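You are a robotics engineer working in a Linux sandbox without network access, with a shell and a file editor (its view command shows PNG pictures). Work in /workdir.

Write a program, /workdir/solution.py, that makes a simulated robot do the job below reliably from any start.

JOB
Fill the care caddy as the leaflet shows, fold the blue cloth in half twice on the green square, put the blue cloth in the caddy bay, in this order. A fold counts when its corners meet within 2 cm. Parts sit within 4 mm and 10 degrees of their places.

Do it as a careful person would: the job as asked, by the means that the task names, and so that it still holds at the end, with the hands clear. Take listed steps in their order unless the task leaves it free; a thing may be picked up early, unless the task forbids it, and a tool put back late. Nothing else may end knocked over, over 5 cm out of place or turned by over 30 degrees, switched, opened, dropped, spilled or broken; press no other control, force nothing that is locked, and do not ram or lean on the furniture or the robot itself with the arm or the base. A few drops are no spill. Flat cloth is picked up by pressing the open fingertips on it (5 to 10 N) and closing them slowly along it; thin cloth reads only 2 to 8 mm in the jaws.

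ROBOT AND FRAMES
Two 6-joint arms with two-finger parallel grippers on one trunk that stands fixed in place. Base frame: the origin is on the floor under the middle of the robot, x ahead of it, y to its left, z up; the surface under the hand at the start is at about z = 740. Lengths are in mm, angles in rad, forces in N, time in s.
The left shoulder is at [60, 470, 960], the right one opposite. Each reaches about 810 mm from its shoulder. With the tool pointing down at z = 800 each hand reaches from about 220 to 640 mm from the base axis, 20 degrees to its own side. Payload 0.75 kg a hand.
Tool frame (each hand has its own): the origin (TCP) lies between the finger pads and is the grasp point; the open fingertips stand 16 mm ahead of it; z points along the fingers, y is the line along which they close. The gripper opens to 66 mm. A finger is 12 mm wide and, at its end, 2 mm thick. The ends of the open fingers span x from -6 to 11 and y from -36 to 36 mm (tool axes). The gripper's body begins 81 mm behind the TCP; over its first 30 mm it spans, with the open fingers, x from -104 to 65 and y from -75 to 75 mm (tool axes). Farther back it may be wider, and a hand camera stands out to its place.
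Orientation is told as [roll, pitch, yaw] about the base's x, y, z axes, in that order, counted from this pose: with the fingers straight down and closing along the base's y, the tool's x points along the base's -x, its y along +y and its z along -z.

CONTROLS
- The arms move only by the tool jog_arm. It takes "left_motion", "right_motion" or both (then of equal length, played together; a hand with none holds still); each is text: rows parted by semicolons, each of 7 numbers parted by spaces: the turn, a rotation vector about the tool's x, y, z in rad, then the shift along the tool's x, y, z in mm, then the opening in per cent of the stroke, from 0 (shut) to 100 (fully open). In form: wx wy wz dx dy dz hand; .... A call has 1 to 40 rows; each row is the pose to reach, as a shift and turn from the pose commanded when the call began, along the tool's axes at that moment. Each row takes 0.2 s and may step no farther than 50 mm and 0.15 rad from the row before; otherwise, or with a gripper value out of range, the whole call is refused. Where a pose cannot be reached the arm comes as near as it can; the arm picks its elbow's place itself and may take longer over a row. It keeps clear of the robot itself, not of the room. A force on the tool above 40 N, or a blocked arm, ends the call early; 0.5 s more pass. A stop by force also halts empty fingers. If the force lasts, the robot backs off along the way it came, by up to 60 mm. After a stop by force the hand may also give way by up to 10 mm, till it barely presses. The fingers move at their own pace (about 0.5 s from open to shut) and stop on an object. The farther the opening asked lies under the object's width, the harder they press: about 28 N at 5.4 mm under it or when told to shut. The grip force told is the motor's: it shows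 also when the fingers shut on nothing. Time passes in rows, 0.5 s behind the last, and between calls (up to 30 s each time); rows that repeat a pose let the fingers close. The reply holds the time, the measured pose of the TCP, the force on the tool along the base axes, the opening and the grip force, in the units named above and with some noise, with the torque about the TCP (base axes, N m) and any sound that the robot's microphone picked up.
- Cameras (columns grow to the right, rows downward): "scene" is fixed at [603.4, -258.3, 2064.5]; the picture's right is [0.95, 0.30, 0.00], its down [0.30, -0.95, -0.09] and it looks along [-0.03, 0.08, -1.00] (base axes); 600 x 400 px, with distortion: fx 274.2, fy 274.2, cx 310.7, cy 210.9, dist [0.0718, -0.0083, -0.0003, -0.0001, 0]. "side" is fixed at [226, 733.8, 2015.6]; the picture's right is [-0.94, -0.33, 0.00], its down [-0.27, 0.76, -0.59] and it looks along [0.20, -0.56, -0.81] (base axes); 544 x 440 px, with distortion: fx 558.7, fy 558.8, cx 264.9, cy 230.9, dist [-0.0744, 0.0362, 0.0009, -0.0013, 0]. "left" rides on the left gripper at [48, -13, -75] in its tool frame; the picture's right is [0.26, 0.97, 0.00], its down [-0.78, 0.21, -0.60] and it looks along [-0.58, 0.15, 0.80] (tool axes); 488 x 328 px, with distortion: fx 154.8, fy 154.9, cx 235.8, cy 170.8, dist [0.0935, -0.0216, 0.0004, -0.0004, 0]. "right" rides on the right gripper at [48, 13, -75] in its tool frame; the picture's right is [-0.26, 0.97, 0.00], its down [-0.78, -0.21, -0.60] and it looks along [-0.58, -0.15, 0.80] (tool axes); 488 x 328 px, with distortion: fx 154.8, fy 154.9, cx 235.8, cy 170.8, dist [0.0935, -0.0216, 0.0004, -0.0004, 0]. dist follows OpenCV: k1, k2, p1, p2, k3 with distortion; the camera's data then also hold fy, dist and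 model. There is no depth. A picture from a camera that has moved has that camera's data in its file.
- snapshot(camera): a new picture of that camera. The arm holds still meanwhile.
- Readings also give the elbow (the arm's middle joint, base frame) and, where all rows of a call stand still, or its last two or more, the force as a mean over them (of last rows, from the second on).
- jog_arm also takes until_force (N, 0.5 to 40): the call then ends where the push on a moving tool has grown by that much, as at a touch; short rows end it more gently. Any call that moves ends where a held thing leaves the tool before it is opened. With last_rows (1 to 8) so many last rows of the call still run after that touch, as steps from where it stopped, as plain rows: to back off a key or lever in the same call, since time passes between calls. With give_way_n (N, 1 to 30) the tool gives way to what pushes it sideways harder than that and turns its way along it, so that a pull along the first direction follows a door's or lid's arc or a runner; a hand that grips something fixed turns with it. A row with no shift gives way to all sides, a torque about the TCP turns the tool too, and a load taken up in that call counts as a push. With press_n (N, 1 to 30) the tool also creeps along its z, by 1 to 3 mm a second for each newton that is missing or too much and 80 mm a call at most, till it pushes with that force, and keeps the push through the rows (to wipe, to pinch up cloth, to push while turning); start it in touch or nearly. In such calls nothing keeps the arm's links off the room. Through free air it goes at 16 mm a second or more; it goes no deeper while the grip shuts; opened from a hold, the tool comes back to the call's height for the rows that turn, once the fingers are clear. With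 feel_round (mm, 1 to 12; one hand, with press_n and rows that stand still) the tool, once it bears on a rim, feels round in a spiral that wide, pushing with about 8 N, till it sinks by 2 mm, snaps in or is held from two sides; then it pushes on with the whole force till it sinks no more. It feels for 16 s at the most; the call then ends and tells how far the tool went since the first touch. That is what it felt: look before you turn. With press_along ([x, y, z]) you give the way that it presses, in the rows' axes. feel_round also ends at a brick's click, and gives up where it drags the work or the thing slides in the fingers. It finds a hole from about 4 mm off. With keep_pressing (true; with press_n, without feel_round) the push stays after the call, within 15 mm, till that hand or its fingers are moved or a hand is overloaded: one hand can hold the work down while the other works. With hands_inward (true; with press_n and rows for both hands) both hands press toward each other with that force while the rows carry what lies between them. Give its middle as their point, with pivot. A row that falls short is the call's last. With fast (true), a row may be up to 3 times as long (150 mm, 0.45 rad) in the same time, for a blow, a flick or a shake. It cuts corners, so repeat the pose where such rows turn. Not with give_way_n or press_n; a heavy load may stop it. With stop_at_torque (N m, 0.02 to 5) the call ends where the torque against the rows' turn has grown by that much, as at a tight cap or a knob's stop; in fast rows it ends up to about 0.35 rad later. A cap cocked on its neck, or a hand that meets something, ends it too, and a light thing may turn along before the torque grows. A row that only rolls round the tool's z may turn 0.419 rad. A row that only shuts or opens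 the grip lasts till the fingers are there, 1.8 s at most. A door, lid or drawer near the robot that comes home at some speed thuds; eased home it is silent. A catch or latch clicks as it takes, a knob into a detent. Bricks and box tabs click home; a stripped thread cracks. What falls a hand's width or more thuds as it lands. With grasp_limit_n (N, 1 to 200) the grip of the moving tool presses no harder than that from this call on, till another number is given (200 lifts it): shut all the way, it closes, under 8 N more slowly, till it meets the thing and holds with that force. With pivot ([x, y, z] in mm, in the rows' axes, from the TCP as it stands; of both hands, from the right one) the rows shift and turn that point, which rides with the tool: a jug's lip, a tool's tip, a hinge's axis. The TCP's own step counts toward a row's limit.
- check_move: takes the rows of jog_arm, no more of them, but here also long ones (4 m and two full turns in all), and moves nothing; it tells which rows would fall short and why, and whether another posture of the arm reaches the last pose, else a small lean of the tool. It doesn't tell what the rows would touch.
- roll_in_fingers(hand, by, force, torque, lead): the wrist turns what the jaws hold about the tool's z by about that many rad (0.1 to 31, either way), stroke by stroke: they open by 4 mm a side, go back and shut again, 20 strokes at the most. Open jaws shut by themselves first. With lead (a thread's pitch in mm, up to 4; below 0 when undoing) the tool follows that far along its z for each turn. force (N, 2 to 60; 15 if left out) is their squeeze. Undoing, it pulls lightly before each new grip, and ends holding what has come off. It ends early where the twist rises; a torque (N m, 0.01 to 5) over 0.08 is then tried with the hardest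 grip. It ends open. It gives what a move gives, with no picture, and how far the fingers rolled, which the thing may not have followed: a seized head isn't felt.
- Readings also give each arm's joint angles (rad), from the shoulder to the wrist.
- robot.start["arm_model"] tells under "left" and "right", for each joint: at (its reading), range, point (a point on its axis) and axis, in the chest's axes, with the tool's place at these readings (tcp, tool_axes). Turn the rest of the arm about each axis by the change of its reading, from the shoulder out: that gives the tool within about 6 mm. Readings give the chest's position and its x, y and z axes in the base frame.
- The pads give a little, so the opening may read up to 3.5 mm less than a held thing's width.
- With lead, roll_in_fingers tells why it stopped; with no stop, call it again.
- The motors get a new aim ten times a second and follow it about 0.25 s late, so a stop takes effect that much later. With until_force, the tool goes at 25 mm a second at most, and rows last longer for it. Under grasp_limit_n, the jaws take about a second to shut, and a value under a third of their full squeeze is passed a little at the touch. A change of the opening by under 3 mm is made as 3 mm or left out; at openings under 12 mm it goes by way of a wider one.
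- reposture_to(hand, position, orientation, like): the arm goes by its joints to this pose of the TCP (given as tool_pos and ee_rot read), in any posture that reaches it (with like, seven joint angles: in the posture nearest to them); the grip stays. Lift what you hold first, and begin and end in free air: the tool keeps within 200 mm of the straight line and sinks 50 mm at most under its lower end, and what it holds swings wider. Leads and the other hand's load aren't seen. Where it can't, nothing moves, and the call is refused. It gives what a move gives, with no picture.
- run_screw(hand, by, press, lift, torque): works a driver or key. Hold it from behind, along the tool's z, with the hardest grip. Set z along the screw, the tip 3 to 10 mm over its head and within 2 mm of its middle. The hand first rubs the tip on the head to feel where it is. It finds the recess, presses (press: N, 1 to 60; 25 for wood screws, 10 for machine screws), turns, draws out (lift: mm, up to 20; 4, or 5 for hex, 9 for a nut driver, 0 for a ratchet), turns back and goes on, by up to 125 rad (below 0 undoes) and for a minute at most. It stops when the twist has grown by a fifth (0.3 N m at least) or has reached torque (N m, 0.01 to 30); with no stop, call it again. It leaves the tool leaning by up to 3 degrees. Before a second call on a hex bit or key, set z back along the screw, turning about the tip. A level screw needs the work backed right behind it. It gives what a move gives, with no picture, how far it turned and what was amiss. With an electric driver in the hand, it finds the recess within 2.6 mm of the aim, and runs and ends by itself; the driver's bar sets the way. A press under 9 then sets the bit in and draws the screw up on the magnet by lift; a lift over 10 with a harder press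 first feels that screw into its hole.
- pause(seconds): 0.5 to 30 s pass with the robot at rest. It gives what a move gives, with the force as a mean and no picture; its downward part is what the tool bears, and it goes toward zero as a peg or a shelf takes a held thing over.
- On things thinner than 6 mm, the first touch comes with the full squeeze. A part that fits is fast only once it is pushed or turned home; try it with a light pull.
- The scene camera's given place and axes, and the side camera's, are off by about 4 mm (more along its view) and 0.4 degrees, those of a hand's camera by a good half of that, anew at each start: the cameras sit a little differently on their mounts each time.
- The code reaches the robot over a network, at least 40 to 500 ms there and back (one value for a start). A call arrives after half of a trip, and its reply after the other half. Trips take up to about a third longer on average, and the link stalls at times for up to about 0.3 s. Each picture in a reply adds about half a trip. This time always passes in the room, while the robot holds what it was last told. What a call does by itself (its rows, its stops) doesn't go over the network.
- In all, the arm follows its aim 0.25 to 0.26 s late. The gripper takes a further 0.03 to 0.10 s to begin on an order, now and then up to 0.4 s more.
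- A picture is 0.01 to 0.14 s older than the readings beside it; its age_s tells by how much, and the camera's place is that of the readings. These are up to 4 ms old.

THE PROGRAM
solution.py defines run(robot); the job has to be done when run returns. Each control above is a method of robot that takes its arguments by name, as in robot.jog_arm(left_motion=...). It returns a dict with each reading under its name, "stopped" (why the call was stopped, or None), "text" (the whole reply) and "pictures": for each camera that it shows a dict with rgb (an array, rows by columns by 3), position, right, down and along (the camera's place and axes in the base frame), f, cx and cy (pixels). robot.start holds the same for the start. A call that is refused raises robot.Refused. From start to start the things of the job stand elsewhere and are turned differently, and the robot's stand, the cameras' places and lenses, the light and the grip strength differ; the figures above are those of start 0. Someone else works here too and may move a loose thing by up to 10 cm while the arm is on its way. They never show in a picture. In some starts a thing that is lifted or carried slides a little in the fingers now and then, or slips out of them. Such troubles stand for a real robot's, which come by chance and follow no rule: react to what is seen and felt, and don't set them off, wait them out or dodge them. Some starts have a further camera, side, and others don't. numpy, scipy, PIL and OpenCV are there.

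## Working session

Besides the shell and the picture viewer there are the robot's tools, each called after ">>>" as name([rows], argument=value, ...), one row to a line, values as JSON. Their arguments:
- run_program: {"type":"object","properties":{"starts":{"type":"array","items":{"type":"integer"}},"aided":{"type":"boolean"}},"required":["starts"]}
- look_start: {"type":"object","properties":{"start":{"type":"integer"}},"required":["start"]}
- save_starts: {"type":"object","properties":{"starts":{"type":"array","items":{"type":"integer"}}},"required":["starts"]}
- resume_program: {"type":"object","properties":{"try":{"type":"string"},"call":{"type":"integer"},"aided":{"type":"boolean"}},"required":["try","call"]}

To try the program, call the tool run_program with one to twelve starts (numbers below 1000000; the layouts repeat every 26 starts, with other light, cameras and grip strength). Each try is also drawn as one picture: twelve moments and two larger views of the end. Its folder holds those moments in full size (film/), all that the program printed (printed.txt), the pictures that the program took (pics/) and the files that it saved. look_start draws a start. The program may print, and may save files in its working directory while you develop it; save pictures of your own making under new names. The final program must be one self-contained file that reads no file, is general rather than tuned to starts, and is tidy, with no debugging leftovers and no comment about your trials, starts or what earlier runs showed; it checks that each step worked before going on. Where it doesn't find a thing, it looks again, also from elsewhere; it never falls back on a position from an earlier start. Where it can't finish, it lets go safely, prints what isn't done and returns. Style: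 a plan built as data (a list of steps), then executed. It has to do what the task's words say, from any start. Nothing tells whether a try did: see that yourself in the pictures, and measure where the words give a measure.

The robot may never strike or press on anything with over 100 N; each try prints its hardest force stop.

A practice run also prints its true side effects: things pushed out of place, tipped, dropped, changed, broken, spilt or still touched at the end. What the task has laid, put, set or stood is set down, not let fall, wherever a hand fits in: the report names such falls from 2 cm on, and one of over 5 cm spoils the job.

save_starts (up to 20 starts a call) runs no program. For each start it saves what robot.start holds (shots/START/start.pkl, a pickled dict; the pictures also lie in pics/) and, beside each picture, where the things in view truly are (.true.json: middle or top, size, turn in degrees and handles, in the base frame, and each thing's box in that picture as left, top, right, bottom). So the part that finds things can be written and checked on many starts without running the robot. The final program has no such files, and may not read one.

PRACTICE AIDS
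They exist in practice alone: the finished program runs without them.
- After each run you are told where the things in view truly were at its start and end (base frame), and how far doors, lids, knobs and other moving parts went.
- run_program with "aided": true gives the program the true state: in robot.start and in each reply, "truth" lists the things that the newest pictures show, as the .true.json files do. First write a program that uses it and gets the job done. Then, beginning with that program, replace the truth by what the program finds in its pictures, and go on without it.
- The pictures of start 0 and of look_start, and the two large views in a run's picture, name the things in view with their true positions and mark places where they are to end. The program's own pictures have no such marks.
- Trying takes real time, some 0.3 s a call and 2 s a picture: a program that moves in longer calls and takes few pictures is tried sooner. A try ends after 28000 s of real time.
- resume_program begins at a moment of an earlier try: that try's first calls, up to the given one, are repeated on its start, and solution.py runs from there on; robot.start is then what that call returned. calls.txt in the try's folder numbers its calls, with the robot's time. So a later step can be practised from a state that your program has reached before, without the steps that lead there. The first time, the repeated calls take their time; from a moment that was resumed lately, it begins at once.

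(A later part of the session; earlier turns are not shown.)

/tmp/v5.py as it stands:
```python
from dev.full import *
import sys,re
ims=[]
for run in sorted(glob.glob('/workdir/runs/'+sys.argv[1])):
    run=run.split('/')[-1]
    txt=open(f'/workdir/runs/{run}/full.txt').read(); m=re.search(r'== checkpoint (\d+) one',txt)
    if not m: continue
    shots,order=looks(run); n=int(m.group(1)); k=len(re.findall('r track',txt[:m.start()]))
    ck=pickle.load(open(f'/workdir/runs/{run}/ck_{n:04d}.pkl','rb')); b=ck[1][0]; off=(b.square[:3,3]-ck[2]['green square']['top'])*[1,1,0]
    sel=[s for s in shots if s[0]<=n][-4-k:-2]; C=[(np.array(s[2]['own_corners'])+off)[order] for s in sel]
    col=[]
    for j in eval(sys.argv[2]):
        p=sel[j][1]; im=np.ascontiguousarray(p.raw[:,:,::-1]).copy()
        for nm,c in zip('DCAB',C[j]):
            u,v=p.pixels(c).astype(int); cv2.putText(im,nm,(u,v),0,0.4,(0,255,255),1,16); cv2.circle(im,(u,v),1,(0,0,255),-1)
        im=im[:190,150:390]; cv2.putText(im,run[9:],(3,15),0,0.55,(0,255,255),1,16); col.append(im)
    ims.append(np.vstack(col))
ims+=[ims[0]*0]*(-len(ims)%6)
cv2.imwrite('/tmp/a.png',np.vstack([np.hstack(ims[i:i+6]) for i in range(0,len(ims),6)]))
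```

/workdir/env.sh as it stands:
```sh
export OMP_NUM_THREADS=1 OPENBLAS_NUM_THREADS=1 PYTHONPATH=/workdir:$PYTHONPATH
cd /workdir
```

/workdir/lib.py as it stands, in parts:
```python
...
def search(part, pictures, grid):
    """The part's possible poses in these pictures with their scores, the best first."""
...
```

>>> run_program(starts=[469,473,475,476,486,492,495,499,501,502,512,518], aided=true)

```text
start 469: the program ran to its end; ended at 273 s after 106 calls; force stops 0; side effects: none; picture: runs/110_start469/film.png
truly, at the start (base frame, mm): grease tub middle [318.0, 281.0, 764.0], turned 23.0 degrees; oil bottle middle [314.0, 113.0, 785.0], turned -151.0 degrees; red nozzle brush middle [277.0, -146.0, 793.0], turned -61.0 degrees; yellow nozzle brush middle [325.0, -76.0, 793.0], turned -124.0 degrees; purple nozzle brush middle [327.0, 33.0, 793.0], turned -76.0 degrees; grease tub lid middle [275.0, 195.0, 746.0], turned 81.0 degrees; oil bottle cap middle [294.0, -17.0, 749.0], turned 88.0 degrees; blue cloth middle [452.0, -188.0, 741.0], its own corners [[265.0, -106.0, 741.0], [363.0, -365.0, 741.0], [630.0, -271.0, 741.0], [529.0, -8.0, 743.0]], 100% lying open; green square top [527.0, -515.0, 740.0], turned 90.0 degrees; caddy bay top [462.0, 100.0, 744.0], turned 90.0 degrees; care caddy middle [462.0, 155.0, 750.0], turned -90.0 degrees
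truly, at the end (base frame, mm): grease tub middle [318.0, 281.0, 764.0], turned 23.0 degrees; oil bottle middle [314.0, 113.0, 785.0], turned -151.0 degrees; red nozzle brush middle [277.0, -146.0, 793.0], turned -61.0 degrees; yellow nozzle brush middle [325.0, -76.0, 793.0], turned -124.0 degrees; purple nozzle brush middle [327.0, 33.0, 793.0], turned -76.0 degrees; grease tub lid middle [275.0, 195.0, 746.0], turned 81.0 degrees; oil bottle cap middle [294.0, -17.0, 749.0], turned 88.0 degrees; blue cloth middle [390.0, -473.0, 745.0], its own corners [[334.0, -323.0, 741.0], [324.0, -602.0, 741.0], [318.0, -606.0, 742.0], [338.0, -329.0, 743.0]], 50% lying open; green square top [527.0, -515.0, 740.0], turned 90.0 degrees; caddy bay top [462.0, 100.0, 744.0], turned 90.0 degrees; seal tin middle [422.0, 718.0, 750.0], turned -78.0 degrees; folded orange t-shirt middle [448.0, -979.0, 749.0], turned -91.0 degrees; folded orange t-shirt middle [431.0, -984.0, 769.0], turned -89.0 degrees; fuse carton middle [512.0, 713.0, 750.0], turned -96.0 degrees; care caddy middle [462.0, 155.0, 750.0], turned -90.0 degrees; filter cartridge middle [602.0, 718.0, 750.0], turned -90.0 degrees
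truly, parts that move: white spares box right front ear turns from 90 (shut) to 0 (open) degrees: -0 at the start, -0 to -0 on the way, -0 at the end

start 473: the program ran to its end; ended at 212 s after 85 calls; force stops 0; side effects: none; picture: runs/110_start473/film.png
truly, at the start (base frame, mm): grease tub middle [310.0, 216.0, 764.0], turned 100.0 degrees; oil bottle middle [394.0, -87.0, 785.0], turned 147.0 degrees; red nozzle brush middle [308.0, -87.0, 793.0], turned -75.0 degrees; yellow nozzle brush middle [391.0, -194.0, 793.0], turned -64.0 degrees; purple nozzle brush middle [361.0, 33.0, 793.0], turned -57.0 degrees; grease tub lid middle [294.0, 75.0, 746.0], turned 90.0 degrees; oil bottle cap middle [338.0, -228.0, 749.0], turned 133.0 degrees; blue cloth middle [576.0, -182.0, 741.0], its own corners [[425.0, -46.0, 751.0], [438.0, -324.0, 741.0], [720.0, -314.0, 741.0], [704.0, -33.0, 743.0]], 100% lying open; green square top [577.0, -565.0, 740.0], turned 90.0 degrees; caddy bay top [512.0, 50.0, 744.0], turned 90.0 degrees; care caddy middle [512.0, 105.0, 750.0], turned -90.0 degrees
truly, at the end (base frame, mm): grease tub middle [310.0, 216.0, 764.0], turned 100.0 degrees; oil bottle middle [394.0, -87.0, 785.0], turned 147.0 degrees; red nozzle brush middle [308.0, -87.0, 793.0], turned -75.0 degrees; yellow nozzle brush middle [391.0, -194.0, 793.0], turned -64.0 degrees; purple nozzle brush middle [361.0, 33.0, 793.0], turned -57.0 degrees; grease tub lid middle [294.0, 75.0, 746.0], turned 90.0 degrees; oil bottle cap middle [338.0, -228.0, 749.0], turned 133.0 degrees; blue cloth middle [408.0, -461.0, 746.0], its own corners [[364.0, -307.0, 741.0], [341.0, -585.0, 741.0], [323.0, -590.0, 741.0], [369.0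, -315.0, 743.0]], 51% lying open; green square top [577.0, -565.0, 740.0], turned 90.0 degrees; caddy bay top [512.0, 50.0, 744.0], turned 90.0 degrees; seal tin middle [472.0, 667.0, 750.0], turned -78.0 degrees; fuse carton middle [562.0, 663.0, 750.0], turned -96.0 degrees; white spares box right front ear middle [480.0, 770.0, 741.0], turned to -0.0 degrees (shut 90.0, open 0.0); filter cartridge middle [652.0, 668.0, 750.0], turned -90.0 degrees; care caddy middle [512.0, 105.0, 750.0], turned -90.0 degrees; folded orange t-shirt middle [498.0, -1029.0, 749.0], turned -91.0 degrees
truly, parts that move: white spares box right front ear turns from 90 (shut) to 0 (open) degrees: -0 at the start, -0 to -0 on the way, -0 at the end

start 475: the program ran to its end; ended at 219 s after 94 calls; force stops 0; side effects: none; picture: runs/110_start475/film.png
truly, at the start (base frame, mm): grease tub middle [356.0, 228.0, 764.0], turned 39.0 degrees; oil bottle middle [407.0, 60.0, 785.0], turned 23.0 degrees; red nozzle brush middle [392.0, -102.0, 793.0], turned -92.0 degrees; yellow nozzle brush middle [427.0, -226.0, 793.0], turned -94.0 degrees; purple nozzle brush middle [388.0, -36.0, 793.0], turned -79.0 degrees; grease tub lid middle [385.0, 130.0, 746.0], turned -162.0 degrees; oil bottle cap middle [409.0, -152.0, 749.0], turned 113.0 degrees; blue cloth middle [618.0, -195.0, 741.0], its own corners [[468.0, -53.0, 741.0], [476.0, -334.0, 741.0], [759.0, -332.0, 741.0], [752.0, -51.0, 743.0]], 100% lying open; green square top [627.0, -565.0, 740.0], turned 90.0 degrees; caddy bay top [562.0, 50.0, 744.0], turned 90.0 degrees; care caddy middle [562.0, 105.0, 750.0], turned -90.0 degrees
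truly, at the end (base frame, mm): grease tub middle [356.0, 228.0, 764.0], turned 39.0 degrees; oil bottle middle [407.0, 60.0, 785.0], turned 23.0 degrees; red nozzle brush middle [392.0, -102.0, 793.0], turned -92.0 degrees; yellow nozzle brush middle [427.0, -226.0, 793.0], turned -94.0 degrees; purple nozzle brush middle [388.0, -36.0, 793.0], turned -79.0 degrees; grease tub lid middle [385.0, 130.0, 746.0], turned -162.0 degrees; oil bottle cap middle [409.0, -152.0, 749.0], turned 113.0 degrees; blue cloth middle [420.0, -492.0, 743.0], its own corners [[354.0, -344.0, 741.0], [348.0, -625.0, 741.0], [355.0, -632.0, 743.0], [356.0, -353.0, 743.0]], 54% lying open; green square top [627.0, -565.0, 740.0], turned 90.0 degrees; caddy bay top [562.0, 50.0, 744.0], turned 90.0 degrees; fuse carton middle [612.0, 663.0, 750.0], turned -96.0 degrees; folded orange t-shirt middle [548.0, -1029.0, 749.0], turned -91.0 degrees; folded orange t-shirt middle [531.0, -1034.0, 769.0], turned -89.0 degrees; white spares box right front ear middle [530.0, 770.0, 741.0], turned to -0.0 degrees (shut 90.0, open 0.0)
truly, parts that move: white spares box right front ear turns from 90 (shut) to 0 (open) degrees: -0 at the start, -0 to -0 on the way, -0 at the end

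start 476: the program ran to its end; ended at 206 s after 81 calls; force stops 0; side effects: none; picture: runs/110_start476/film.png
truly, at the start (base frame, mm): grease tub middle [379.0, 282.0, 764.0], turned 115.0 degrees; oil bottle middle [372.0, -158.0, 785.0], turned 141.0 degrees; red nozzle brush middle [346.0, 0.0, 793.0], turned -84.0 degrees; yellow nozzle brush middle [412.0, -78.0, 793.0], turned -108.0 degrees; purple nozzle brush middle [459.0, -55.0, 793.0], turned -61.0 degrees; grease tub lid middle [375.0, 120.0, 746.0], turned 73.0 degrees; oil bottle cap middle [383.0, 200.0, 749.0], turned 123.0 degrees; blue cloth middle [621.0, -150.0, 741.0], its own corners [[481.0, 1.0, 741.0], [470.0, -280.0, 741.0], [753.0, -296.0, 741.0], [764.0, -15.0, 743.0]], 100% lying open; green square top [627.0, -515.0, 740.0], turned 90.0 degrees; caddy bay top [562.0, 100.0, 744.0], turned 90.0 degrees; care caddy middle [562.0, 155.0, 750.0], turned -90.0 degrees
truly, at the end (base frame, mm): grease tub middle [379.0, 282.0, 764.0], turned 115.0 degrees; oil bottle middle [372.0, -158.0, 785.0], turned 141.0 degrees; red nozzle brush middle [346.0, 0.0, 793.0], turned -84.0 degrees; yellow nozzle brush middle [412.0, -78.0, 793.0], turned -108.0 degrees; purple nozzle brush middle [459.0, -55.0, 793.0], turned -61.0 degrees; grease tub lid middle [375.0, 120.0, 746.0], turned 73.0 degrees; oil bottle cap middle [383.0, 200.0, 749.0], turned 123.0 degrees; blue cloth middle [405.0, -501.0, 746.0], its own corners [[361.0, -347.0, 741.0], [347.0, -627.0, 741.0], [321.0, -630.0, 741.0], [365.0, -354.0, 743.0]], 50% lying open; green square top [627.0, -515.0, 740.0], turned 90.0 degrees; caddy bay top [562.0, 100.0, 744.0], turned 90.0 degrees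; folded orange t-shirt middle [548.0, -979.0, 749.0], turned -91.0 degrees; folded orange t-shirt middle [531.0, -984.0, 769.0], turned -89.0 degrees; seal tin middle [522.0, 717.0, 750.0], turned -78.0 degrees; care caddy middle [562.0, 155.0, 750.0], turned -90.0 degrees; fuse carton middle [612.0, 713.0, 750.0], turned -96.0 degrees
truly, parts that move: white spares box right front ear turns from 90 (shut) to 0 (open) degrees: -0 at the start, -0 to -0 on the way, -0 at the end

start 486: the program ran to its end; ended at 204 s after 83 calls; force stops 0; side effects: none; picture: runs/110_start486/film.png
truly, at the start (base frame, mm): grease tub middle [316.0, 222.0, 764.0], turned -99.0 degrees; oil bottle middle [379.0, -41.0, 785.0], turned 152.0 degrees; red nozzle brush middle [286.0, -123.0, 793.0], turned -121.0 degrees; yellow nozzle brush middle [343.0, -230.0, 793.0], turned -63.0 degrees; purple nozzle brush middle [282.0, -62.0, 793.0], turned -103.0 degrees; grease tub lid middle [363.0, 36.0, 746.0], turned 99.0 degrees; oil bottle cap middle [374.0, 186.0, 749.0], turned 131.0 degrees; blue cloth middle [495.0, -223.0, 741.0], its own corners [[364.0, -64.0, 741.0], [336.0, -344.0, 741.0], [618.0, -376.0, 741.0], [645.0, -97.0, 743.0]], 100% lying open; green square top [577.0, -565.0, 740.0], turned 90.0 degrees; caddy bay top [512.0, 50.0, 744.0], turned 90.0 degrees; care caddy middle [512.0, 105.0, 750.0], turned -90.0 degrees
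truly, at the end (base frame, mm): grease tub middle [316.0, 222.0, 764.0], turned -99.0 degrees; oil bottle middle [379.0, -41.0, 785.0], turned 152.0 degrees; red nozzle brush middle [286.0, -123.0, 793.0], turned -121.0 degrees; yellow nozzle brush middle [343.0, -230.0, 793.0], turned -63.0 degrees; purple nozzle brush middle [282.0, -62.0, 793.0], turned -103.0 degrees; grease tub lid middle [363.0, 36.0, 746.0], turned 99.0 degrees; oil bottle cap middle [374.0, 186.0, 749.0], turned 131.0 degrees; blue cloth middle [408.0, -461.0, 744.0], its own corners [[336.0, -312.0, 741.0], [337.0, -593.0, 741.0], [358.0, -606.0, 741.0], [341.0, -327.0, 745.0]], 54% lying open; green square top [577.0, -565.0, 740.0], turned 90.0 degrees; caddy bay top [512.0, 50.0, 744.0], turned 90.0 degrees; seal tin middle [472.0, 667.0, 750.0], turned -78.0 degrees; fuse carton middle [562.0, 663.0, 750.0], turned -96.0 degrees; white spares box right front ear middle [480.0, 770.0, 741.0], turned to -0.0 degrees (shut 90.0, open 0.0); folded orange t-shirt middle [498.0, -1029.0, 749.0], turned -91.0 degrees; folded orange t-shirt middle [481.0, -1034.0, 769.0], turned -89.0 degrees; filter cartridge middle [652.0, 668.0, 750.0], turned -90.0 degrees
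truly, parts that move: white spares box right front ear turns from 90 (shut) to 0 (open) degrees: -0 at the start, -0 to -0 on the way, -0 at the end

start 492: the program ran to its end; ended at 221 s after 93 calls; force stops 0; side effects: none; picture: runs/110_start492/film.png
truly, at the start (base frame, mm): grease tub middle [373.0, 199.0, 764.0], turned 75.0 degrees; oil bottle middle [365.0, 24.0, 785.0], turned -178.0 degrees; red nozzle brush middle [331.0, -69.0, 793.0], turned -57.0 degrees; yellow nozzle brush middle [345.0, -159.0, 793.0], turned -97.0 degrees; purple nozzle brush middle [284.0, -88.0, 793.0], turned -58.0 degrees; grease tub lid middle [318.0, 100.0, 746.0], turned 104.0 degrees; oil bottle cap middle [329.0, -208.0, 749.0], turned 140.0 degrees; blue cloth middle [506.0, -219.0, 741.0], its own corners [[357.0, -76.0, 741.0], [363.0, -357.0, 741.0], [646.0, -356.0, 741.0], [641.0, -76.0, 743.0]], 100% lying open; green square top [577.0, -565.0, 740.0], turned 90.0 degrees; caddy bay top [512.0, 50.0, 744.0], turned 90.0 degrees; care caddy middle [512.0, 105.0, 750.0], turned -90.0 degrees; caddy leaflet middle [747.0, 32.0, 873.0], turned -91.0 degrees
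truly, at the end (base frame, mm): grease tub middle [373.0, 199.0, 764.0], turned 75.0 degrees; oil bottle middle [365.0, 24.0, 785.0], turned -178.0 degrees; red nozzle brush middle [331.0, -69.0, 793.0], turned -57.0 degrees; yellow nozzle brush middle [345.0, -159.0, 793.0], turned -97.0 degrees; purple nozzle brush middle [284.0, -88.0, 793.0], turned -58.0 degrees; grease tub lid middle [318.0, 100.0, 746.0], turned 104.0 degrees; oil bottle cap middle [329.0, -208.0, 749.0], turned 140.0 degrees; blue cloth middle [392.0, -466.0, 746.0], its own corners [[347.0, -311.0, 741.0], [317.0, -589.0, 741.0], [312.0, -594.0, 743.0], [352.0, -317.0, 743.0]], 50% lying open; green square top [577.0, -565.0, 740.0], turned 90.0 degrees; caddy bay top [512.0, 50.0, 744.0], turned 90.0 degrees; fuse carton middle [562.0, 663.0, 750.0], turned -96.0 degrees; filter cartridge middle [652.0, 668.0, 750.0], turned -90.0 degrees; care caddy middle [512.0, 105.0, 750.0], turned -90.0 degrees; folded orange t-shirt middle [498.0, -1029.0, 749.0], turned -91.0 degrees; folded orange t-shirt middle [481.0, -1034.0, 769.0], turned -89.0 degrees
truly, parts that move: white spares box right front ear turns from 90 (shut) to 0 (open) degrees: -0 at the start, -0 to -0 on the way, -0 at the end

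start 495: the program ran to its end; ended at 235 s after 82 calls; force stops 0; side effects: none; picture: runs/110_start495/film.png
truly, at the start (base frame, mm): grease tub middle [318.0, 280.0, 764.0], turned 23.0 degrees; oil bottle middle [314.0, 113.0, 785.0], turned -151.0 degrees; red nozzle brush middle [277.0, -146.0, 793.0], turned -61.0 degrees; yellow nozzle brush middle [325.0, -76.0, 793.0], turned -124.0 degrees; purple nozzle brush middle [327.0, 33.0, 793.0], turned -76.0 degrees; grease tub lid middle [275.0, 195.0, 746.0], turned 81.0 degrees; oil bottle cap middle [294.0, -17.0, 749.0], turned 88.0 degrees; blue cloth middle [452.0, -188.0, 741.0], its own corners [[265.0, -106.0, 741.0], [363.0, -365.0, 741.0], [630.0, -271.0, 741.0], [529.0, -8.0, 743.0]], 100% lying open; green square top [527.0, -515.0, 740.0], turned 90.0 degrees; caddy bay top [462.0, 100.0, 744.0], turned 90.0 degrees; care caddy middle [462.0, 155.0, 750.0], turned -90.0 degrees
truly, at the end (base frame, mm): grease tub middle [318.0, 280.0, 764.0], turned 23.0 degrees; oil bottle middle [314.0, 113.0, 785.0], turned -151.0 degrees; red nozzle brush middle [277.0, -146.0, 793.0], turned -61.0 degrees; yellow nozzle brush middle [325.0, -76.0, 793.0], turned -124.0 degrees; purple nozzle brush middle [327.0, 33.0, 793.0], turned -76.0 degrees; grease tub lid middle [275.0, 195.0, 746.0], turned 81.0 degrees; oil bottle cap middle [294.0, -17.0, 749.0], turned 88.0 degrees; blue cloth middle [384.0, -474.0, 744.0], its own corners [[313.0, -331.0, 741.0], [331.0, -609.0, 741.0], [322.0, -619.0, 743.0], [316.0, -340.0, 744.0]], 53% lying open; green square top [527.0, -515.0, 740.0], turned 90.0 degrees; caddy bay top [462.0, 100.0, 744.0], turned 90.0 degrees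; seal tin middle [422.0, 717.0, 750.0], turned -78.0 degrees; folded orange t-shirt middle [448.0, -979.0, 749.0], turned -91.0 degrees; folded orange t-shirt middle [431.0, -984.0, 769.0], turned -89.0 degrees; fuse carton middle [512.0, 713.0, 750.0], turned -96.0 degrees; care caddy middle [462.0, 155.0, 750.0], turned -90.0 degrees; filter cartridge middle [602.0, 718.0, 750.0], turned -90.0 degrees
truly, parts that move: white spares box right front ear turns from 90 (shut) to 0 (open) degrees: -0 at the start, -0 to -0 on the way, -0 at the end

start 499: the program ran to its end; ended at 216 s after 99 calls; force stops 0; side effects: none; picture: runs/110_start499/film.png
truly, at the start (base frame, mm): grease tub middle [310.0, 216.0, 764.0], turned 100.0 degrees; oil bottle middle [394.0, -87.0, 785.0], turned 147.0 degrees; red nozzle brush middle [308.0, -87.0, 793.0], turned -75.0 degrees; yellow nozzle brush middle [391.0, -194.0, 793.0], turned -64.0 degrees; purple nozzle brush middle [361.0, 33.0, 793.0], turned -57.0 degrees; grease tub lid middle [294.0, 75.0, 746.0], turned 90.0 degrees; oil bottle cap middle [338.0, -228.0, 749.0], turned 133.0 degrees; blue cloth middle [576.0, -182.0, 741.0], its own corners [[425.0, -46.0, 751.0], [438.0, -324.0, 741.0], [720.0, -314.0, 741.0], [704.0, -33.0, 743.0]], 100% lying open; green square top [577.0, -565.0, 740.0], turned 90.0 degrees; caddy bay top [512.0, 50.0, 744.0], turned 90.0 degrees; care caddy middle [512.0, 105.0, 750.0], turned -90.0 degrees
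truly, at the end (base frame, mm): grease tub middle [310.0, 216.0, 764.0], turned 100.0 degrees; oil bottle middle [394.0, -87.0, 785.0], turned 147.0 degrees; red nozzle brush middle [308.0, -87.0, 793.0], turned -75.0 degrees; yellow nozzle brush middle [391.0, -194.0, 793.0], turned -64.0 degrees; purple nozzle brush middle [361.0, 33.0, 793.0], turned -57.0 degrees; grease tub lid middle [294.0, 75.0, 746.0], turned 90.0 degrees; oil bottle cap middle [338.0, -228.0, 749.0], turned 133.0 degrees; blue cloth middle [406.0, -458.0, 746.0], its own corners [[349.0, -307.0, 741.0], [339.0, -588.0, 741.0], [338.0, -587.0, 743.0], [360.0, -313.0, 746.0]], 48% lying open; green square top [577.0, -565.0, 740.0], turned 90.0 degrees; caddy bay top [512.0, 50.0, 744.0], turned 90.0 degrees; seal tin middle [472.0, 667.0, 750.0], turned -78.0 degrees; fuse carton middle [562.0, 663.0, 750.0], turned -96.0 degrees; folded orange t-shirt middle [498.0, -1029.0, 749.0], turned -91.0 degrees; folded orange t-shirt middle [481.0, -1034.0, 769.0], turned -89.0 degrees; filter cartridge middle [652.0, 668.0, 750.0], turned -90.0 degrees; care caddy middle [512.0, 105.0, 750.0], turned -90.0 degrees
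truly, parts that move: white spares box right front ear turns from 90 (shut) to 0 (open) degrees: -0 at the start, -0 to -0 on the way, -0 at the end

start 501: the program ran to its end; ended at 228 s after 91 calls; force stops 0; side effects: none; picture: runs/110_start501/film.png
truly, at the start (base frame, mm): grease tub middle [356.0, 228.0, 764.0], turned 39.0 degrees; oil bottle middle [407.0, 60.0, 785.0], turned 23.0 degrees; red nozzle brush middle [392.0, -102.0, 793.0], turned -92.0 degrees; yellow nozzle brush middle [427.0, -226.0, 793.0], turned -94.0 degrees; purple nozzle brush middle [388.0, -36.0, 793.0], turned -79.0 degrees; grease tub lid middle [385.0, 130.0, 746.0], turned -162.0 degrees; oil bottle cap middle [409.0, -152.0, 749.0], turned 113.0 degrees; blue cloth middle [618.0, -195.0, 741.0], its own corners [[468.0, -53.0, 741.0], [476.0, -334.0, 741.0], [759.0, -332.0, 741.0], [752.0, -51.0, 743.0]], 100% lying open; green square top [627.0, -565.0, 740.0], turned 90.0 degrees; caddy bay top [562.0, 50.0, 744.0], turned 90.0 degrees; care caddy middle [562.0, 105.0, 750.0], turned -90.0 degrees
truly, at the end (base frame, mm): grease tub middle [356.0, 228.0, 764.0], turned 39.0 degrees; oil bottle middle [407.0, 60.0, 785.0], turned 23.0 degrees; red nozzle brush middle [392.0, -102.0, 793.0], turned -92.0 degrees; yellow nozzle brush middle [427.0, -226.0, 793.0], turned -94.0 degrees; purple nozzle brush middle [388.0, -36.0, 793.0], turned -79.0 degrees; grease tub lid middle [385.0, 130.0, 746.0], turned -162.0 degrees; oil bottle cap middle [409.0, -152.0, 749.0], turned 113.0 degrees; blue cloth middle [407.0, -487.0, 746.0], its own corners [[361.0, -336.0, 741.0], [351.0, -617.0, 741.0], [322.0, -612.0, 741.0], [372.0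, -338.0, 743.0]], 51% lying open; green square top [627.0, -565.0, 740.0], turned 90.0 degrees; caddy bay top [562.0, 50.0, 744.0], turned 90.0 degrees; seal tin middle [522.0, 667.0, 750.0], turned -78.0 degrees; fuse carton middle [612.0, 663.0, 750.0], turned -96.0 degrees; folded orange t-shirt middle [548.0, -1029.0, 749.0], turned -91.0 degrees; folded orange t-shirt middle [531.0, -1034.0, 769.0], turned -89.0 degrees; white spares box right front ear middle [530.0, 770.0, 741.0], turned to -0.0 degrees (shut 90.0, open 0.0)
truly, parts that move: white spares box right front ear turns from 90 (shut) to 0 (open) degrees: -0 at the start, -0 to -0 on the way, -0 at the end

start 502: the program ran to its end; ended at 234 s after 81 calls; force stops 0; side effects: none; picture: runs/110_start502/film.png
truly, at the start (base frame, mm): grease tub middle [379.0, 282.0, 764.0], turned 115.0 degrees; oil bottle middle [372.0, -158.0, 785.0], turned 141.0 degrees; red nozzle brush middle [346.0, 0.0, 793.0], turned -84.0 degrees; yellow nozzle brush middle [412.0, -78.0, 793.0], turned -108.0 degrees; purple nozzle brush middle [459.0, -55.0, 793.0], turned -61.0 degrees; grease tub lid middle [375.0, 120.0, 746.0], turned 73.0 degrees; oil bottle cap middle [383.0, 200.0, 749.0], turned 123.0 degrees; blue cloth middle [621.0, -150.0, 741.0], its own corners [[481.0, 1.0, 741.0], [470.0, -280.0, 741.0], [753.0, -296.0, 741.0], [764.0, -15.0, 743.0]], 100% lying open; green square top [627.0, -515.0, 740.0], turned 90.0 degrees; caddy bay top [562.0, 100.0, 744.0], turned 90.0 degrees; care caddy middle [562.0, 155.0, 750.0], turned -90.0 degrees
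truly, at the end (base frame, mm): grease tub middle [379.0, 282.0, 764.0], turned 115.0 degrees; oil bottle middle [372.0, -158.0, 785.0], turned 141.0 degrees; red nozzle brush middle [346.0, 0.0, 793.0], turned -84.0 degrees; yellow nozzle brush middle [412.0, -78.0, 793.0], turned -108.0 degrees; purple nozzle brush middle [459.0, -55.0, 793.0], turned -61.0 degrees; grease tub lid middle [375.0, 120.0, 746.0], turned 73.0 degrees; oil bottle cap middle [383.0, 200.0, 749.0], turned 123.0 degrees; blue cloth middle [410.0, -486.0, 746.0], its own corners [[367.0, -331.0, 741.0], [347.0, -611.0, 741.0], [326.0, -613.0, 741.0], [373.0, -338.0, 743.0]], 50% lying open; green square top [627.0, -515.0, 740.0], turned 90.0 degrees; caddy bay top [562.0, 100.0, 744.0], turned 90.0 degrees; seal tin middle [522.0, 717.0, 750.0], turned -78.0 degrees; folded orange t-shirt middle [548.0, -979.0, 749.0], turned -91.0 degrees; folded orange t-shirt middle [531.0, -984.0, 769.0], turned -89.0 degrees; care caddy middle [562.0, 155.0, 750.0], turned -90.0 degrees; fuse carton middle [612.0, 713.0, 750.0], turned -96.0 degrees

start 512: the program ran to its end; ended at 212 s after 81 calls; force stops 0; side effects: none; picture: runs/110_start512/film.png
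truly, at the start (base frame, mm): grease tub middle [316.0, 222.0, 764.0], turned -99.0 degrees; oil bottle middle [379.0, -41.0, 785.0], turned 152.0 degrees; red nozzle brush middle [286.0, -123.0, 793.0], turned -121.0 degrees; yellow nozzle brush middle [343.0, -230.0, 793.0], turned -63.0 degrees; purple nozzle brush middle [282.0, -62.0, 793.0], turned -103.0 degrees; grease tub lid middle [363.0, 36.0, 746.0], turned 99.0 degrees; oil bottle cap middle [374.0, 186.0, 749.0], turned 131.0 degrees; blue cloth middle [495.0, -223.0, 741.0], its own corners [[364.0, -64.0, 741.0], [336.0, -344.0, 741.0], [618.0, -376.0, 741.0], [645.0, -97.0, 743.0]], 100% lying open; green square top [577.0, -565.0, 740.0], turned 90.0 degrees; caddy bay top [512.0, 50.0, 744.0], turned 90.0 degrees; care caddy middle [512.0, 105.0, 750.0], turned -90.0 degrees
truly, at the end (base frame, mm): grease tub middle [316.0, 222.0, 764.0], turned -99.0 degrees; oil bottle middle [379.0, -41.0, 785.0], turned 152.0 degrees; red nozzle brush middle [286.0, -123.0, 793.0], turned -121.0 degrees; yellow nozzle brush middle [343.0, -230.0, 793.0], turned -63.0 degrees; purple nozzle brush middle [282.0, -62.0, 793.0], turned -103.0 degrees; grease tub lid middle [363.0, 36.0, 746.0], turned 99.0 degrees; oil bottle cap middle [374.0, 186.0, 749.0], turned 131.0 degrees; blue cloth middle [393.0, -466.0, 744.0], its own corners [[330.0, -319.0, 741.0], [337.0, -596.0, 741.0], [325.0, -609.0, 742.0], [329.0, -328.0, 742.0]], 53% lying open; green square top [577.0, -565.0, 740.0], turned 90.0 degrees; caddy bay top [512.0, 50.0, 744.0], turned 90.0 degrees; seal tin middle [472.0, 667.0, 750.0], turned -78.0 degrees; fuse carton middle [562.0, 663.0, 750.0], turned -96.0 degrees; white spares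 box right front ear middle [480.0, 770.0, 741.0], turned to -0.0 degrees (shut 90.0, open 0.0); folded orange t-shirt middle [498.0, -1029.0, 749.0], turned -91.0 degrees; folded orange t-shirt middle [481.0, -1034.0, 769.0], turned -89.0 degrees; filter cartridge middle [652.0, 668.0, 750.0], turned -90.0 degrees
truly, parts that move: white spares box right front ear turns from 90 (shut) to 0 (open) degrees: -0 at the start, -0 to -0 on the way, -0 at the end

start 518: the program ran to its end; ended at 199 s after 81 calls; force stops 0; side effects: none; picture: runs/110_start518/film.png
truly, at the start (base frame, mm): grease tub middle [373.0, 199.0, 764.0], turned 75.0 degrees; oil bottle middle [365.0, 24.0, 785.0], turned -178.0 degrees; red nozzle brush middle [331.0, -69.0, 793.0], turned -57.0 degrees; yellow nozzle brush middle [345.0, -159.0, 793.0], turned -97.0 degrees; purple nozzle brush middle [284.0, -88.0, 793.0], turned -58.0 degrees; grease tub lid middle [318.0, 100.0, 746.0], turned 104.0 degrees; oil bottle cap middle [329.0, -208.0, 749.0], turned 140.0 degrees; blue cloth middle [506.0, -219.0, 741.0], its own corners [[357.0, -76.0, 741.0], [363.0, -357.0, 741.0], [646.0, -356.0, 741.0], [641.0, -76.0, 743.0]], 100% lying open; green square top [577.0, -565.0, 740.0], turned 90.0 degrees; caddy bay top [512.0, 50.0, 744.0], turned 90.0 degrees; care caddy middle [512.0, 105.0, 750.0], turned -90.0 degrees
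truly, at the end (base frame, mm): grease tub middle [373.0, 199.0, 764.0], turned 75.0 degrees; oil bottle middle [365.0, 24.0, 785.0], turned -178.0 degrees; red nozzle brush middle [331.0, -69.0, 793.0], turned -57.0 degrees; yellow nozzle brush middle [345.0, -159.0, 793.0], turned -97.0 degrees; purple nozzle brush middle [284.0, -88.0, 793.0], turned -58.0 degrees; grease tub lid middle [318.0, 100.0, 746.0], turned 104.0 degrees; oil bottle cap middle [329.0, -208.0, 749.0], turned 140.0 degrees; blue cloth middle [386.0, -427.0, 747.0], its own corners [[296.0, -291.0, 741.0], [334.0, -570.0, 741.0], [356.0, -561.0, 743.0], [328.0, -287.0, 743.0]], 47% lying open; green square top [577.0, -565.0, 740.0], turned 90.0 degrees; caddy bay top [512.0, 50.0, 744.0], turned 90.0 degrees; fuse carton middle [562.0, 663.0, 750.0], turned -96.0 degrees; filter cartridge middle [652.0, 668.0, 750.0], turned -90.0 degrees; care caddy middle [512.0, 105.0, 750.0], turned -90.0 degrees; folded orange t-shirt middle [498.0, -1029.0, 749.0], turned -91.0 degrees; folded orange t-shirt middle [481.0, -1034.0, 769.0], turned -89.0 degrees
truly, parts that move: white spares box right front ear turns from 90 (shut) to 0 (open) degrees: -0 at the start, -0 to -0 on the way, -0 at the end
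```

```bash
cd /workdir && . ./env.sh && python -m dev.first '110_*' | cut -c1-220; python /tmp/v5.py '110_*' '(1,2)'
```

```text
0 469 tip [6,0] D [14,11] B5 [8,-29,1] D end [-3,3] A [4,6] B [-6,-4] seen [4,7] [-10,3] top 40 yaw -2
0 473 tip [9,1] D [15,7] B5 [1,-38,0] D end [-1,3] A [6,8] B [-18,-6] seen [4,12] [-1,1] top 41 yaw -5
0 475 tip [11,4] D [12,8] B5 [24,-35,0] D end [-2,0] A [2,9] B [7,-7] seen [1,9] [9,-4] top 18 yaw -1
0 476 tip [8,-1] D [15,10] B5 [-9,-36,1] D end [-2,1] A [4,7] B [-26,-4] seen [3,8] [-28,3] top 41 yaw -3
0 486 tip [16,6] D [12,9] B5 [40,-39,0] D end [-1,5] A [5,15] B [21,-13] seen [7,18] [22,-11] top 25 yaw 0
0 492 tip [3,-1] D [21,8] B5 [0,-22,0] D end [-4,7] A [6,5] B [-4,-6] seen [4,4] [-12,1] top 41 yaw -6
1 495 tip [12,0] D [7,3] B5 [9,-35,0] D end [0,1] A [2,9] B [-10,-9] seen [3,11] [-3,2] top 27 yaw 4
1 499 tip [9,1] D [17,8] B5 [12,-21,0] D end [-7,12] A [11,6] B [-1,1] seen [13,8] [1,2] top 40 yaw -2
1 501 tip [7,0] D [17,13] B5 [0,-43,0] D end [-1,2] A [11,2] B [-29,4] seen [10,5] [-30,6] top 40 yaw -2
1 502 tip [13,0] D [20,12] B5 [-2,-45,0] D end [-2,1] A [6,7] B [-21,-3] seen [7,6] [-19,0] top 44 yaw -4
1 512 tip [17,2] D [14,10] B5 [8,-40,0] D end [0,1] A [-1,9] B [-12,-13] seen [2,5] [1,2] top 28 yaw 1
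1 518 tip [5,0] D [5,15] B5 [44,-19,0] D end [-34,16] A [32,0] B [23,6] seen [32,5] [24,7] top 41 yaw 8
```

View /tmp/a.png

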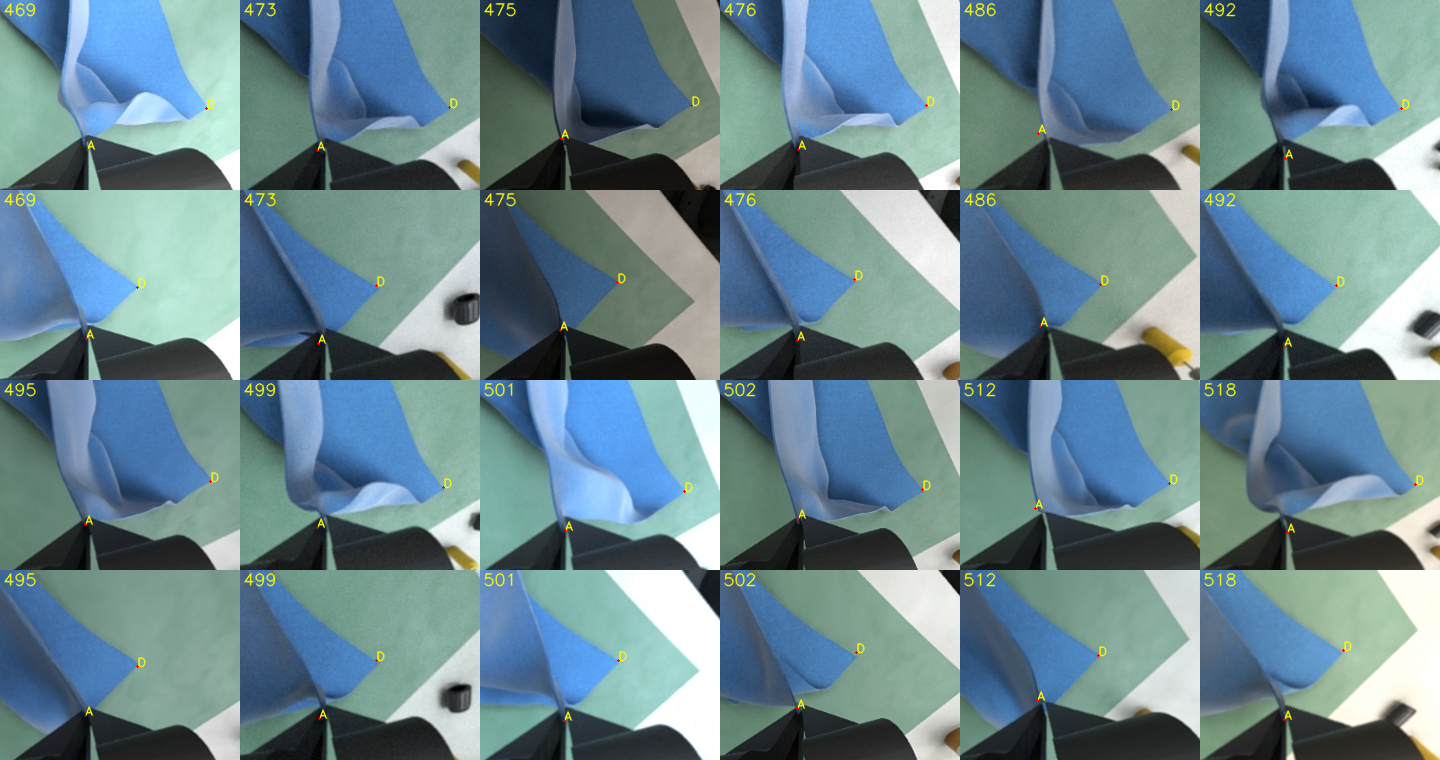

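```bash
cd /workdir && . ./env.sh && cat > /tmp/fx.py <<'EOF'
import glob,re,sys
rows=[]
for f in sorted(glob.glob('/workdir/runs/*/full.txt')):
    run=f.split('/')[-2]
    if int(run[:3])<int(sys.argv[1]): continue
    prev=None; fix=None
    for l in open(f):
        m=re.search(r'strip true A \[(\S+),(\S+)\] B \[(\S+),(\S+)\] seen \[(\S+),(\S+)\] \[(\S+),(\S+)\].* top (\d+)',l)
        if m:
            cur=[int(x) for x in m.groups()]
            if fix and prev: rows.append((fix[0],prev[0 if fix[0]=='A' else 2],run,prev,cur,fix[1]))
            prev=cur; fix=None
        m=re.search(r'R fix (\w) (.*)',l)
        if m: fix=m.groups()
for s,k,run,p,c,f in sorted(rows):
    i=0 if s=='A' else 2; j=2-i
    print(s,run[:3]+run[9:].rjust(4),'true',p[i:i+2],'seen',p[4+i:6+i],'->',c[i:i+2],'| other',p[j:j+2],'->',c[j:j+2],'top',p[8],c[8])
EOF
python /tmp/fx.py 95; cat dev/full.py | head -80
```

```text
A 108 382 true [-22, 19] seen [-21, 19] -> [7, 15] | other [-16, -16] -> [-24, -3] top 19 25
A 100  27 true [-13, 25] seen [-11, 26] -> [22, 6] | other [10, -12] -> [-5, 4] top 19 19
A 102 131 true [-13, 31] seen [-15, 32] -> [29, 3] | other [1, 12] -> [0, 12] top 37 33
A 108 346 true [-10, 21] seen [-10, 21] -> [5, 6] | other [11, -17] -> [3, -7] top 18 19
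A 102 109 true [-7, 24] seen [-7, 26] -> [17, 15] | other [9, -3] -> [0, -2] top 39 37
A 100  44 true [-5, 35] seen [-6, 27] -> [22, 5] | other [0, 13] -> [0, 12] top 41 33
A 108 345 true [-4, 15] seen [-2, 17] -> [7, 14] | other [9, -12] -> [6, -9] top 18 18
A 103  53 true [0, 30] seen [3, 27] -> [0, 38] | other [1, 11] -> [0, 11] top 39 37
A 103 102 true [1, 23] seen [-1, 25] -> [5, 8] | other [11, -11] -> [7, -9] top 39 35
A 100  18 true [4, 22] seen [5, 19] -> [16, 7] | other [4, 11] -> [3, 11] top 38 33
A 100  24 true [5, 24] seen [8, 24] -> [14, 4] | other [14, -1] -> [11, 1] top 19 17
A 102 135 true [5, 16] seen [2, 16] -> [14, 10] | other [5, -3] -> [2, -2] top 36 35
A 108 382 true [7, 15] seen [12, 14] -> [-5, 6] | other [-24, -3] -> [-27, -1] top 25 24
A 100  44 true [9, 23] seen [18, 13] -> [4, 23] | other [-2, 9] -> [-2, 9] top 29 27
A 102 148 true [10, 25] seen [3, 27] -> [21, 5] | other [14, -17] -> [5, -5] top 35 33
A 103  57 true [11, 15] seen [11, 14] -> [6, -6] | other [-13, -1] -> [-18, 3] top 39 38
A 108 371 true [11, 18] seen [9, 20] -> [-1, 9] | other [-9, -12] -> [-12, -10] top 39 41
A 102 138 true [12, 7] seen [15, 11] -> [10, 8] | other [2, 1] -> [2, -1] top 18 19
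A 102 122 true [13, 6] seen [15, 9] -> [6, 1] | other [4, 2] -> [4, -3] top 16 18
A 100   8 true [14, 1] seen [22, 6] -> [28, 30] | other [2, -11] -> [3, -8] top 25 24
A 102 112 true [14, 5] seen [15, 8] -> [12, 5] | other [6, 3] -> [6, 2] top 16 16
A 102 135 true [14, 10] seen [13, 13] -> [15, 5] | other [2, -2] -> [-3, 2] top 35 34
A 102 135 true [15, 5] seen [17, 24] -> [38, 24] | other [-3, 2] -> [-7, 6] top 34 33
A 100  18 true [16, 7] seen [18, 5] -> [0, 4] | other [3, 11] -> [4, 8] top 33 30
A 102 109 true [17, 15] seen [17, 23] -> [10, 5] | other [0, -2] -> [1, -2] top 37 36
A 103  86 true [17, 1] seen [16, 3] -> [-30, 15] | other [3, 5] -> [1, 6] top 17 27
A 103  86 true [18, 15] seen [10, 14] -> [17, 0] | other [5, 12] -> [2, 7] top 25 17
A 100   8 true [19, 5] seen [20, 7] -> [13, -7] | other [14, 1] -> [16, -2] top 19 20
A 103  57 true [19, 5] seen [16, 7] -> [11, 15] | other [-13, 1] -> [-13, -1] top 43 39
A 108 388 true [21, 9] seen [22, 9] -> [10, 29] | other [19, -4] -> [19, -4] top 21 21
A 100  44 true [22, 5] seen [22, 8] -> [9, 23] | other [0, 12] -> [-2, 9] top 33 29
A 103  59 true [23, 30] seen [24, 38] -> [-6, 15] | other [31, 6] -> [30, 6] top 30 30
A 100   8 true [28, 30] seen [16, 26] -> [39, 26] | other [4, -9] -> [-4, -1] top 23 23
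A 102 131 true [29, 3] seen [24, 12] -> [12, 4] | other [0, 12] -> [0, 11] top 33 30
A 100   8 true [38, 26] seen [24, 21] -> [41, 23] | other [-4, -2] -> [-5, -1] top 22 25
A 103  59 true [42, 28] seen [39, 27] -> [21, 20] | other [30, 13] -> [31, 12] top 40 37
B 104 165 true [-32, 12] seen [-30, 13] -> [-20, 15] | other [-1, -6] -> [-5, -1] top 18 18
B 108 382 true [-32, -4] seen [-29, 0] -> [-16, -16] | other [-3, 6] -> [-22, 19] top 24 19
B 102 109 true [-27, 10] seen [-27, 12] -> [9, -3] | other [13, -2] -> [-7, 24] top 40 39
B 108 371 true [-20, -6] seen [-22, 1] -> [-9, -12] | other [19, 11] -> [11, 18] top 39 39
B 100  27 true [-19, 6] seen [-16, 7] -> [10, -12] | other [-1, 3] -> [-13, 25] top 20 19
B 102 135 true [-19, 9] seen [-20, 10] -> [5, -3] | other [17, 1] -> [5, 16] top 35 36
B 103 102 true [-19, 12] seen [-16, 13] -> [11, -11] | other [25, -2] -> [1, 23] top 38 39
B 102 148 true [-18, 13] seen [-19, 16] -> [14, -17] | other [32, -1] -> [10, 25] top 35 35
B 102 154 true [-14, 8] seen [-14, 10] -> [8, 7] | other [4, 2] -> [3, 3] top 21 20
B 100   8 true [-5, -3] seen [-19, 8] -> [-5, 4] | other [42, 23] -> [42, 24] top 25 25
B 100  34 true [-4, 15] seen [-13, -13] -> [-2, 34] | other [14, 11] -> [14, 10] top 27 28
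B 103  53 true [0, 11] seen [-34, 72] -> [60, -48] | other [0, 38] -> [-23, 59] top 37 27
B 100  34 true [3, 0] seen [13, -8] -> [4, 3] | other [14, 10] -> [14, 9] top 16 23
B 100  34 true [3, 14] seen [4, 14] -> [3, 0] | other [19, 14] -> [14, 11] top 25 16
B 100  34 true [4, 3] seen [-17, -17] -> [8, 12] | other [14, 9] -> [15, 9] top 23 36
B 100  34 true [4, 6] seen [17, -14] -> [-4, 15] | other [15, 10] -> [14, 11] top 33 27
B 100  34 true [8, 12] seen [-13, -17] -> [4, 6] | other [15, 9] -> [15, 10] top 36 33
B 102 105 true [9, -4] seen [-16, -4] -> [26, 21] | other [10, 11] -> [10, 12] top 25 21
B 100   8 true [16, -2] seen [15, 1] -> [2, -11] | other [13, -6] -> [14, 1] top 20 25
B 102 105 true [19, -8] seen [21, -7] -> [9, -4] | other [11, 11] -> [10, 11] top 20 25
B 103  59 true [23, -1] seen [24, 4] -> [1, 6] | other [-16, 17] -> [-19, 21] top 42 30
B 103  70 true [29, 18] seen [22, 17] -> [-4, -7] | other [14, 18] -> [9, 24] top 48 48
B 103  59 true [30, 6] seen [26, 21] -> [19, 1] | other [-6, 15] -> [-16, 17] top 30 35
B 103  59 true [35, 16] seen [35, 15] -> [27, 14] | other [16, 20] -> [22, 27] top 52 52
"""Hooks that log the finished program's estimates against the truth (aided runs only)."""
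from dev.view import *
import lib,pickle,os,glob
from dev.fold import enh,ri
from dev.filllib import errors,final,NAMES
lib.DEBUG=lambda *a:None
S=dict(order=None,shots=[])
def offset(b): return (b.square[:3,3]-b.robot.truth['green square']['top'])*[1,1,0]
def corners(b): return np.array(b.robot.truth['blue cloth']['own_corners'])+offset(b)
def true_cloth(b):
    c=corners(b)[S['order']]; return Cloth(c[:2].copy(),c[2:].copy())
def js(a): return str(ri(a)).replace(' ','')
def note(b,tag,*more):
    if 'blue cloth' not in b.robot.truth: return
    c=corners(b); k=b.cloth; t=b.robot.truth['blue cloth']
    if tag.startswith('open'):
        S['order']=[int(np.argmin(np.linalg.norm(c-q,axis=1))) for q in np.vstack([k.lower,k.upper])]
        print('  R',tag,'err',js((np.vstack([k.lower,k.upper])-c[S['order']])[:,:2]),'top',t['top_z']-TABLE)
    elif tag=='strip':
        T=true_cloth(b); print('  R strip true A',js(T.gap(0)),'B',js(T.gap(1)),'seen',js(k.gap(0)),js(k.gap(1)),'err',js((np.vstack([k.upper,k.lower])-np.vstack([T.upper,T.lower]))[:,:2]),'DC %.0f top %.0f'%(norm(T.lower[0]-T.lower[1]),t['top_z']-TABLE),js(more[0]),'yaw %.0f'%bearing(T.frame(1)[:3,0]))
    elif tag.startswith('track'):
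        T=true_cloth(b); print('  r',tag,'prior',js((more[1][:3,3]-T.lower[more[0]])[:2]),'err',js((k.lower-T.lower)[:,:2]),'gap',js(T.gap(more[0])),'top %.0f'%(t['top_z']-TABLE))
    elif tag.startswith('place'):
        T=true_cloth(b); print('  r',tag,'err',js(apply(inverse(more[0]),(T.lower[1]+T.upper[1])/2)[:2]*-1),'in hand AD',js(([T.upper[0],T.lower[0]]-apply(b.right.tool,TIP))@more[0][:3,:3]))
    elif tag=='stack':
        d=c[:,None]-c[None]; o=c[S['order']]; bay=lib.bay_frame(b)[:3,3]
        print('  R stack spread %.0f/%.0f'%(np.linalg.norm(d[...,:2],axis=2).max(),np.linalg.norm(d,axis=2).max()),'DCAB',js(o-on_table(o[[1,3]].mean(0))),'top %.0f open %s'%(t['top_z']-TABLE,t['lies_open']),'from bay',js((np.mean(t['corners'],0)+offset(b)-bay)[:2]))
lib.NOTE=note
def checkpoint(b,name):
    pickle.dump(S['order'],open('order.pkl','wb')); b.robot.checkpoint((b,S['order']),name)
lib.CHECKPOINT=checkpoint
lib.REPORT=lambda b: b.robot.truth and print('  survey',errors(b))
_look=Arm.look
def look(arm):
    p=_look(arm); t=arm.robot.truth.get('blue cloth'); S['shots'].append((len(arm.robot.log)+arm.robot.base,p,t)); return p
Arm.look=look
def start_number(): return int(os.getcwd().split('start')[-1])
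def restore(robot,run,name,which=-1):
    import re
    d=f'/workdir/runs/{run:03d}_start{start_number()}'; n=[int(m) for m in re.findall(rf'== checkpoint (\d+) .*{name}',open(d+'/full.txt').read())][which]
    b,S['order']=robot.restore(f'{d}/ck_{n:04d}.pkl'); b.robot=b.left.robot=b.right.robot=robot; return b
def logged(f):
    def run(robot):
        try: f(robot)
        finally:
            for _,p,_ in S['shots']: p.rgb=None
            pickle.dump((S['shots'],S['order']),open('looks.pkl','wb'))
    return run
def looks(run):
    shots,order=pickle.load(open(f'/workdir/runs/{run}/looks.pkl','rb'))
    for _,p,_ in shots: p.update()
    return shots,order
def results(pattern,also=()):
    for l in sorted(glob.glob('/workdir/runs/'+pattern),key=lambda r:int(r.split('_start')[1])):
        print('==',l.split('_start')[1]); print('\n'.join(t.strip()[2*t.startswith('  R'):] for t in open(l+'/full.txt') if t.startswith(('  R',*also)) or 'Error' in t or 'Refused' in t or 'Trouble' in t or t.startswith(('Stopped','looking','the '))))
```

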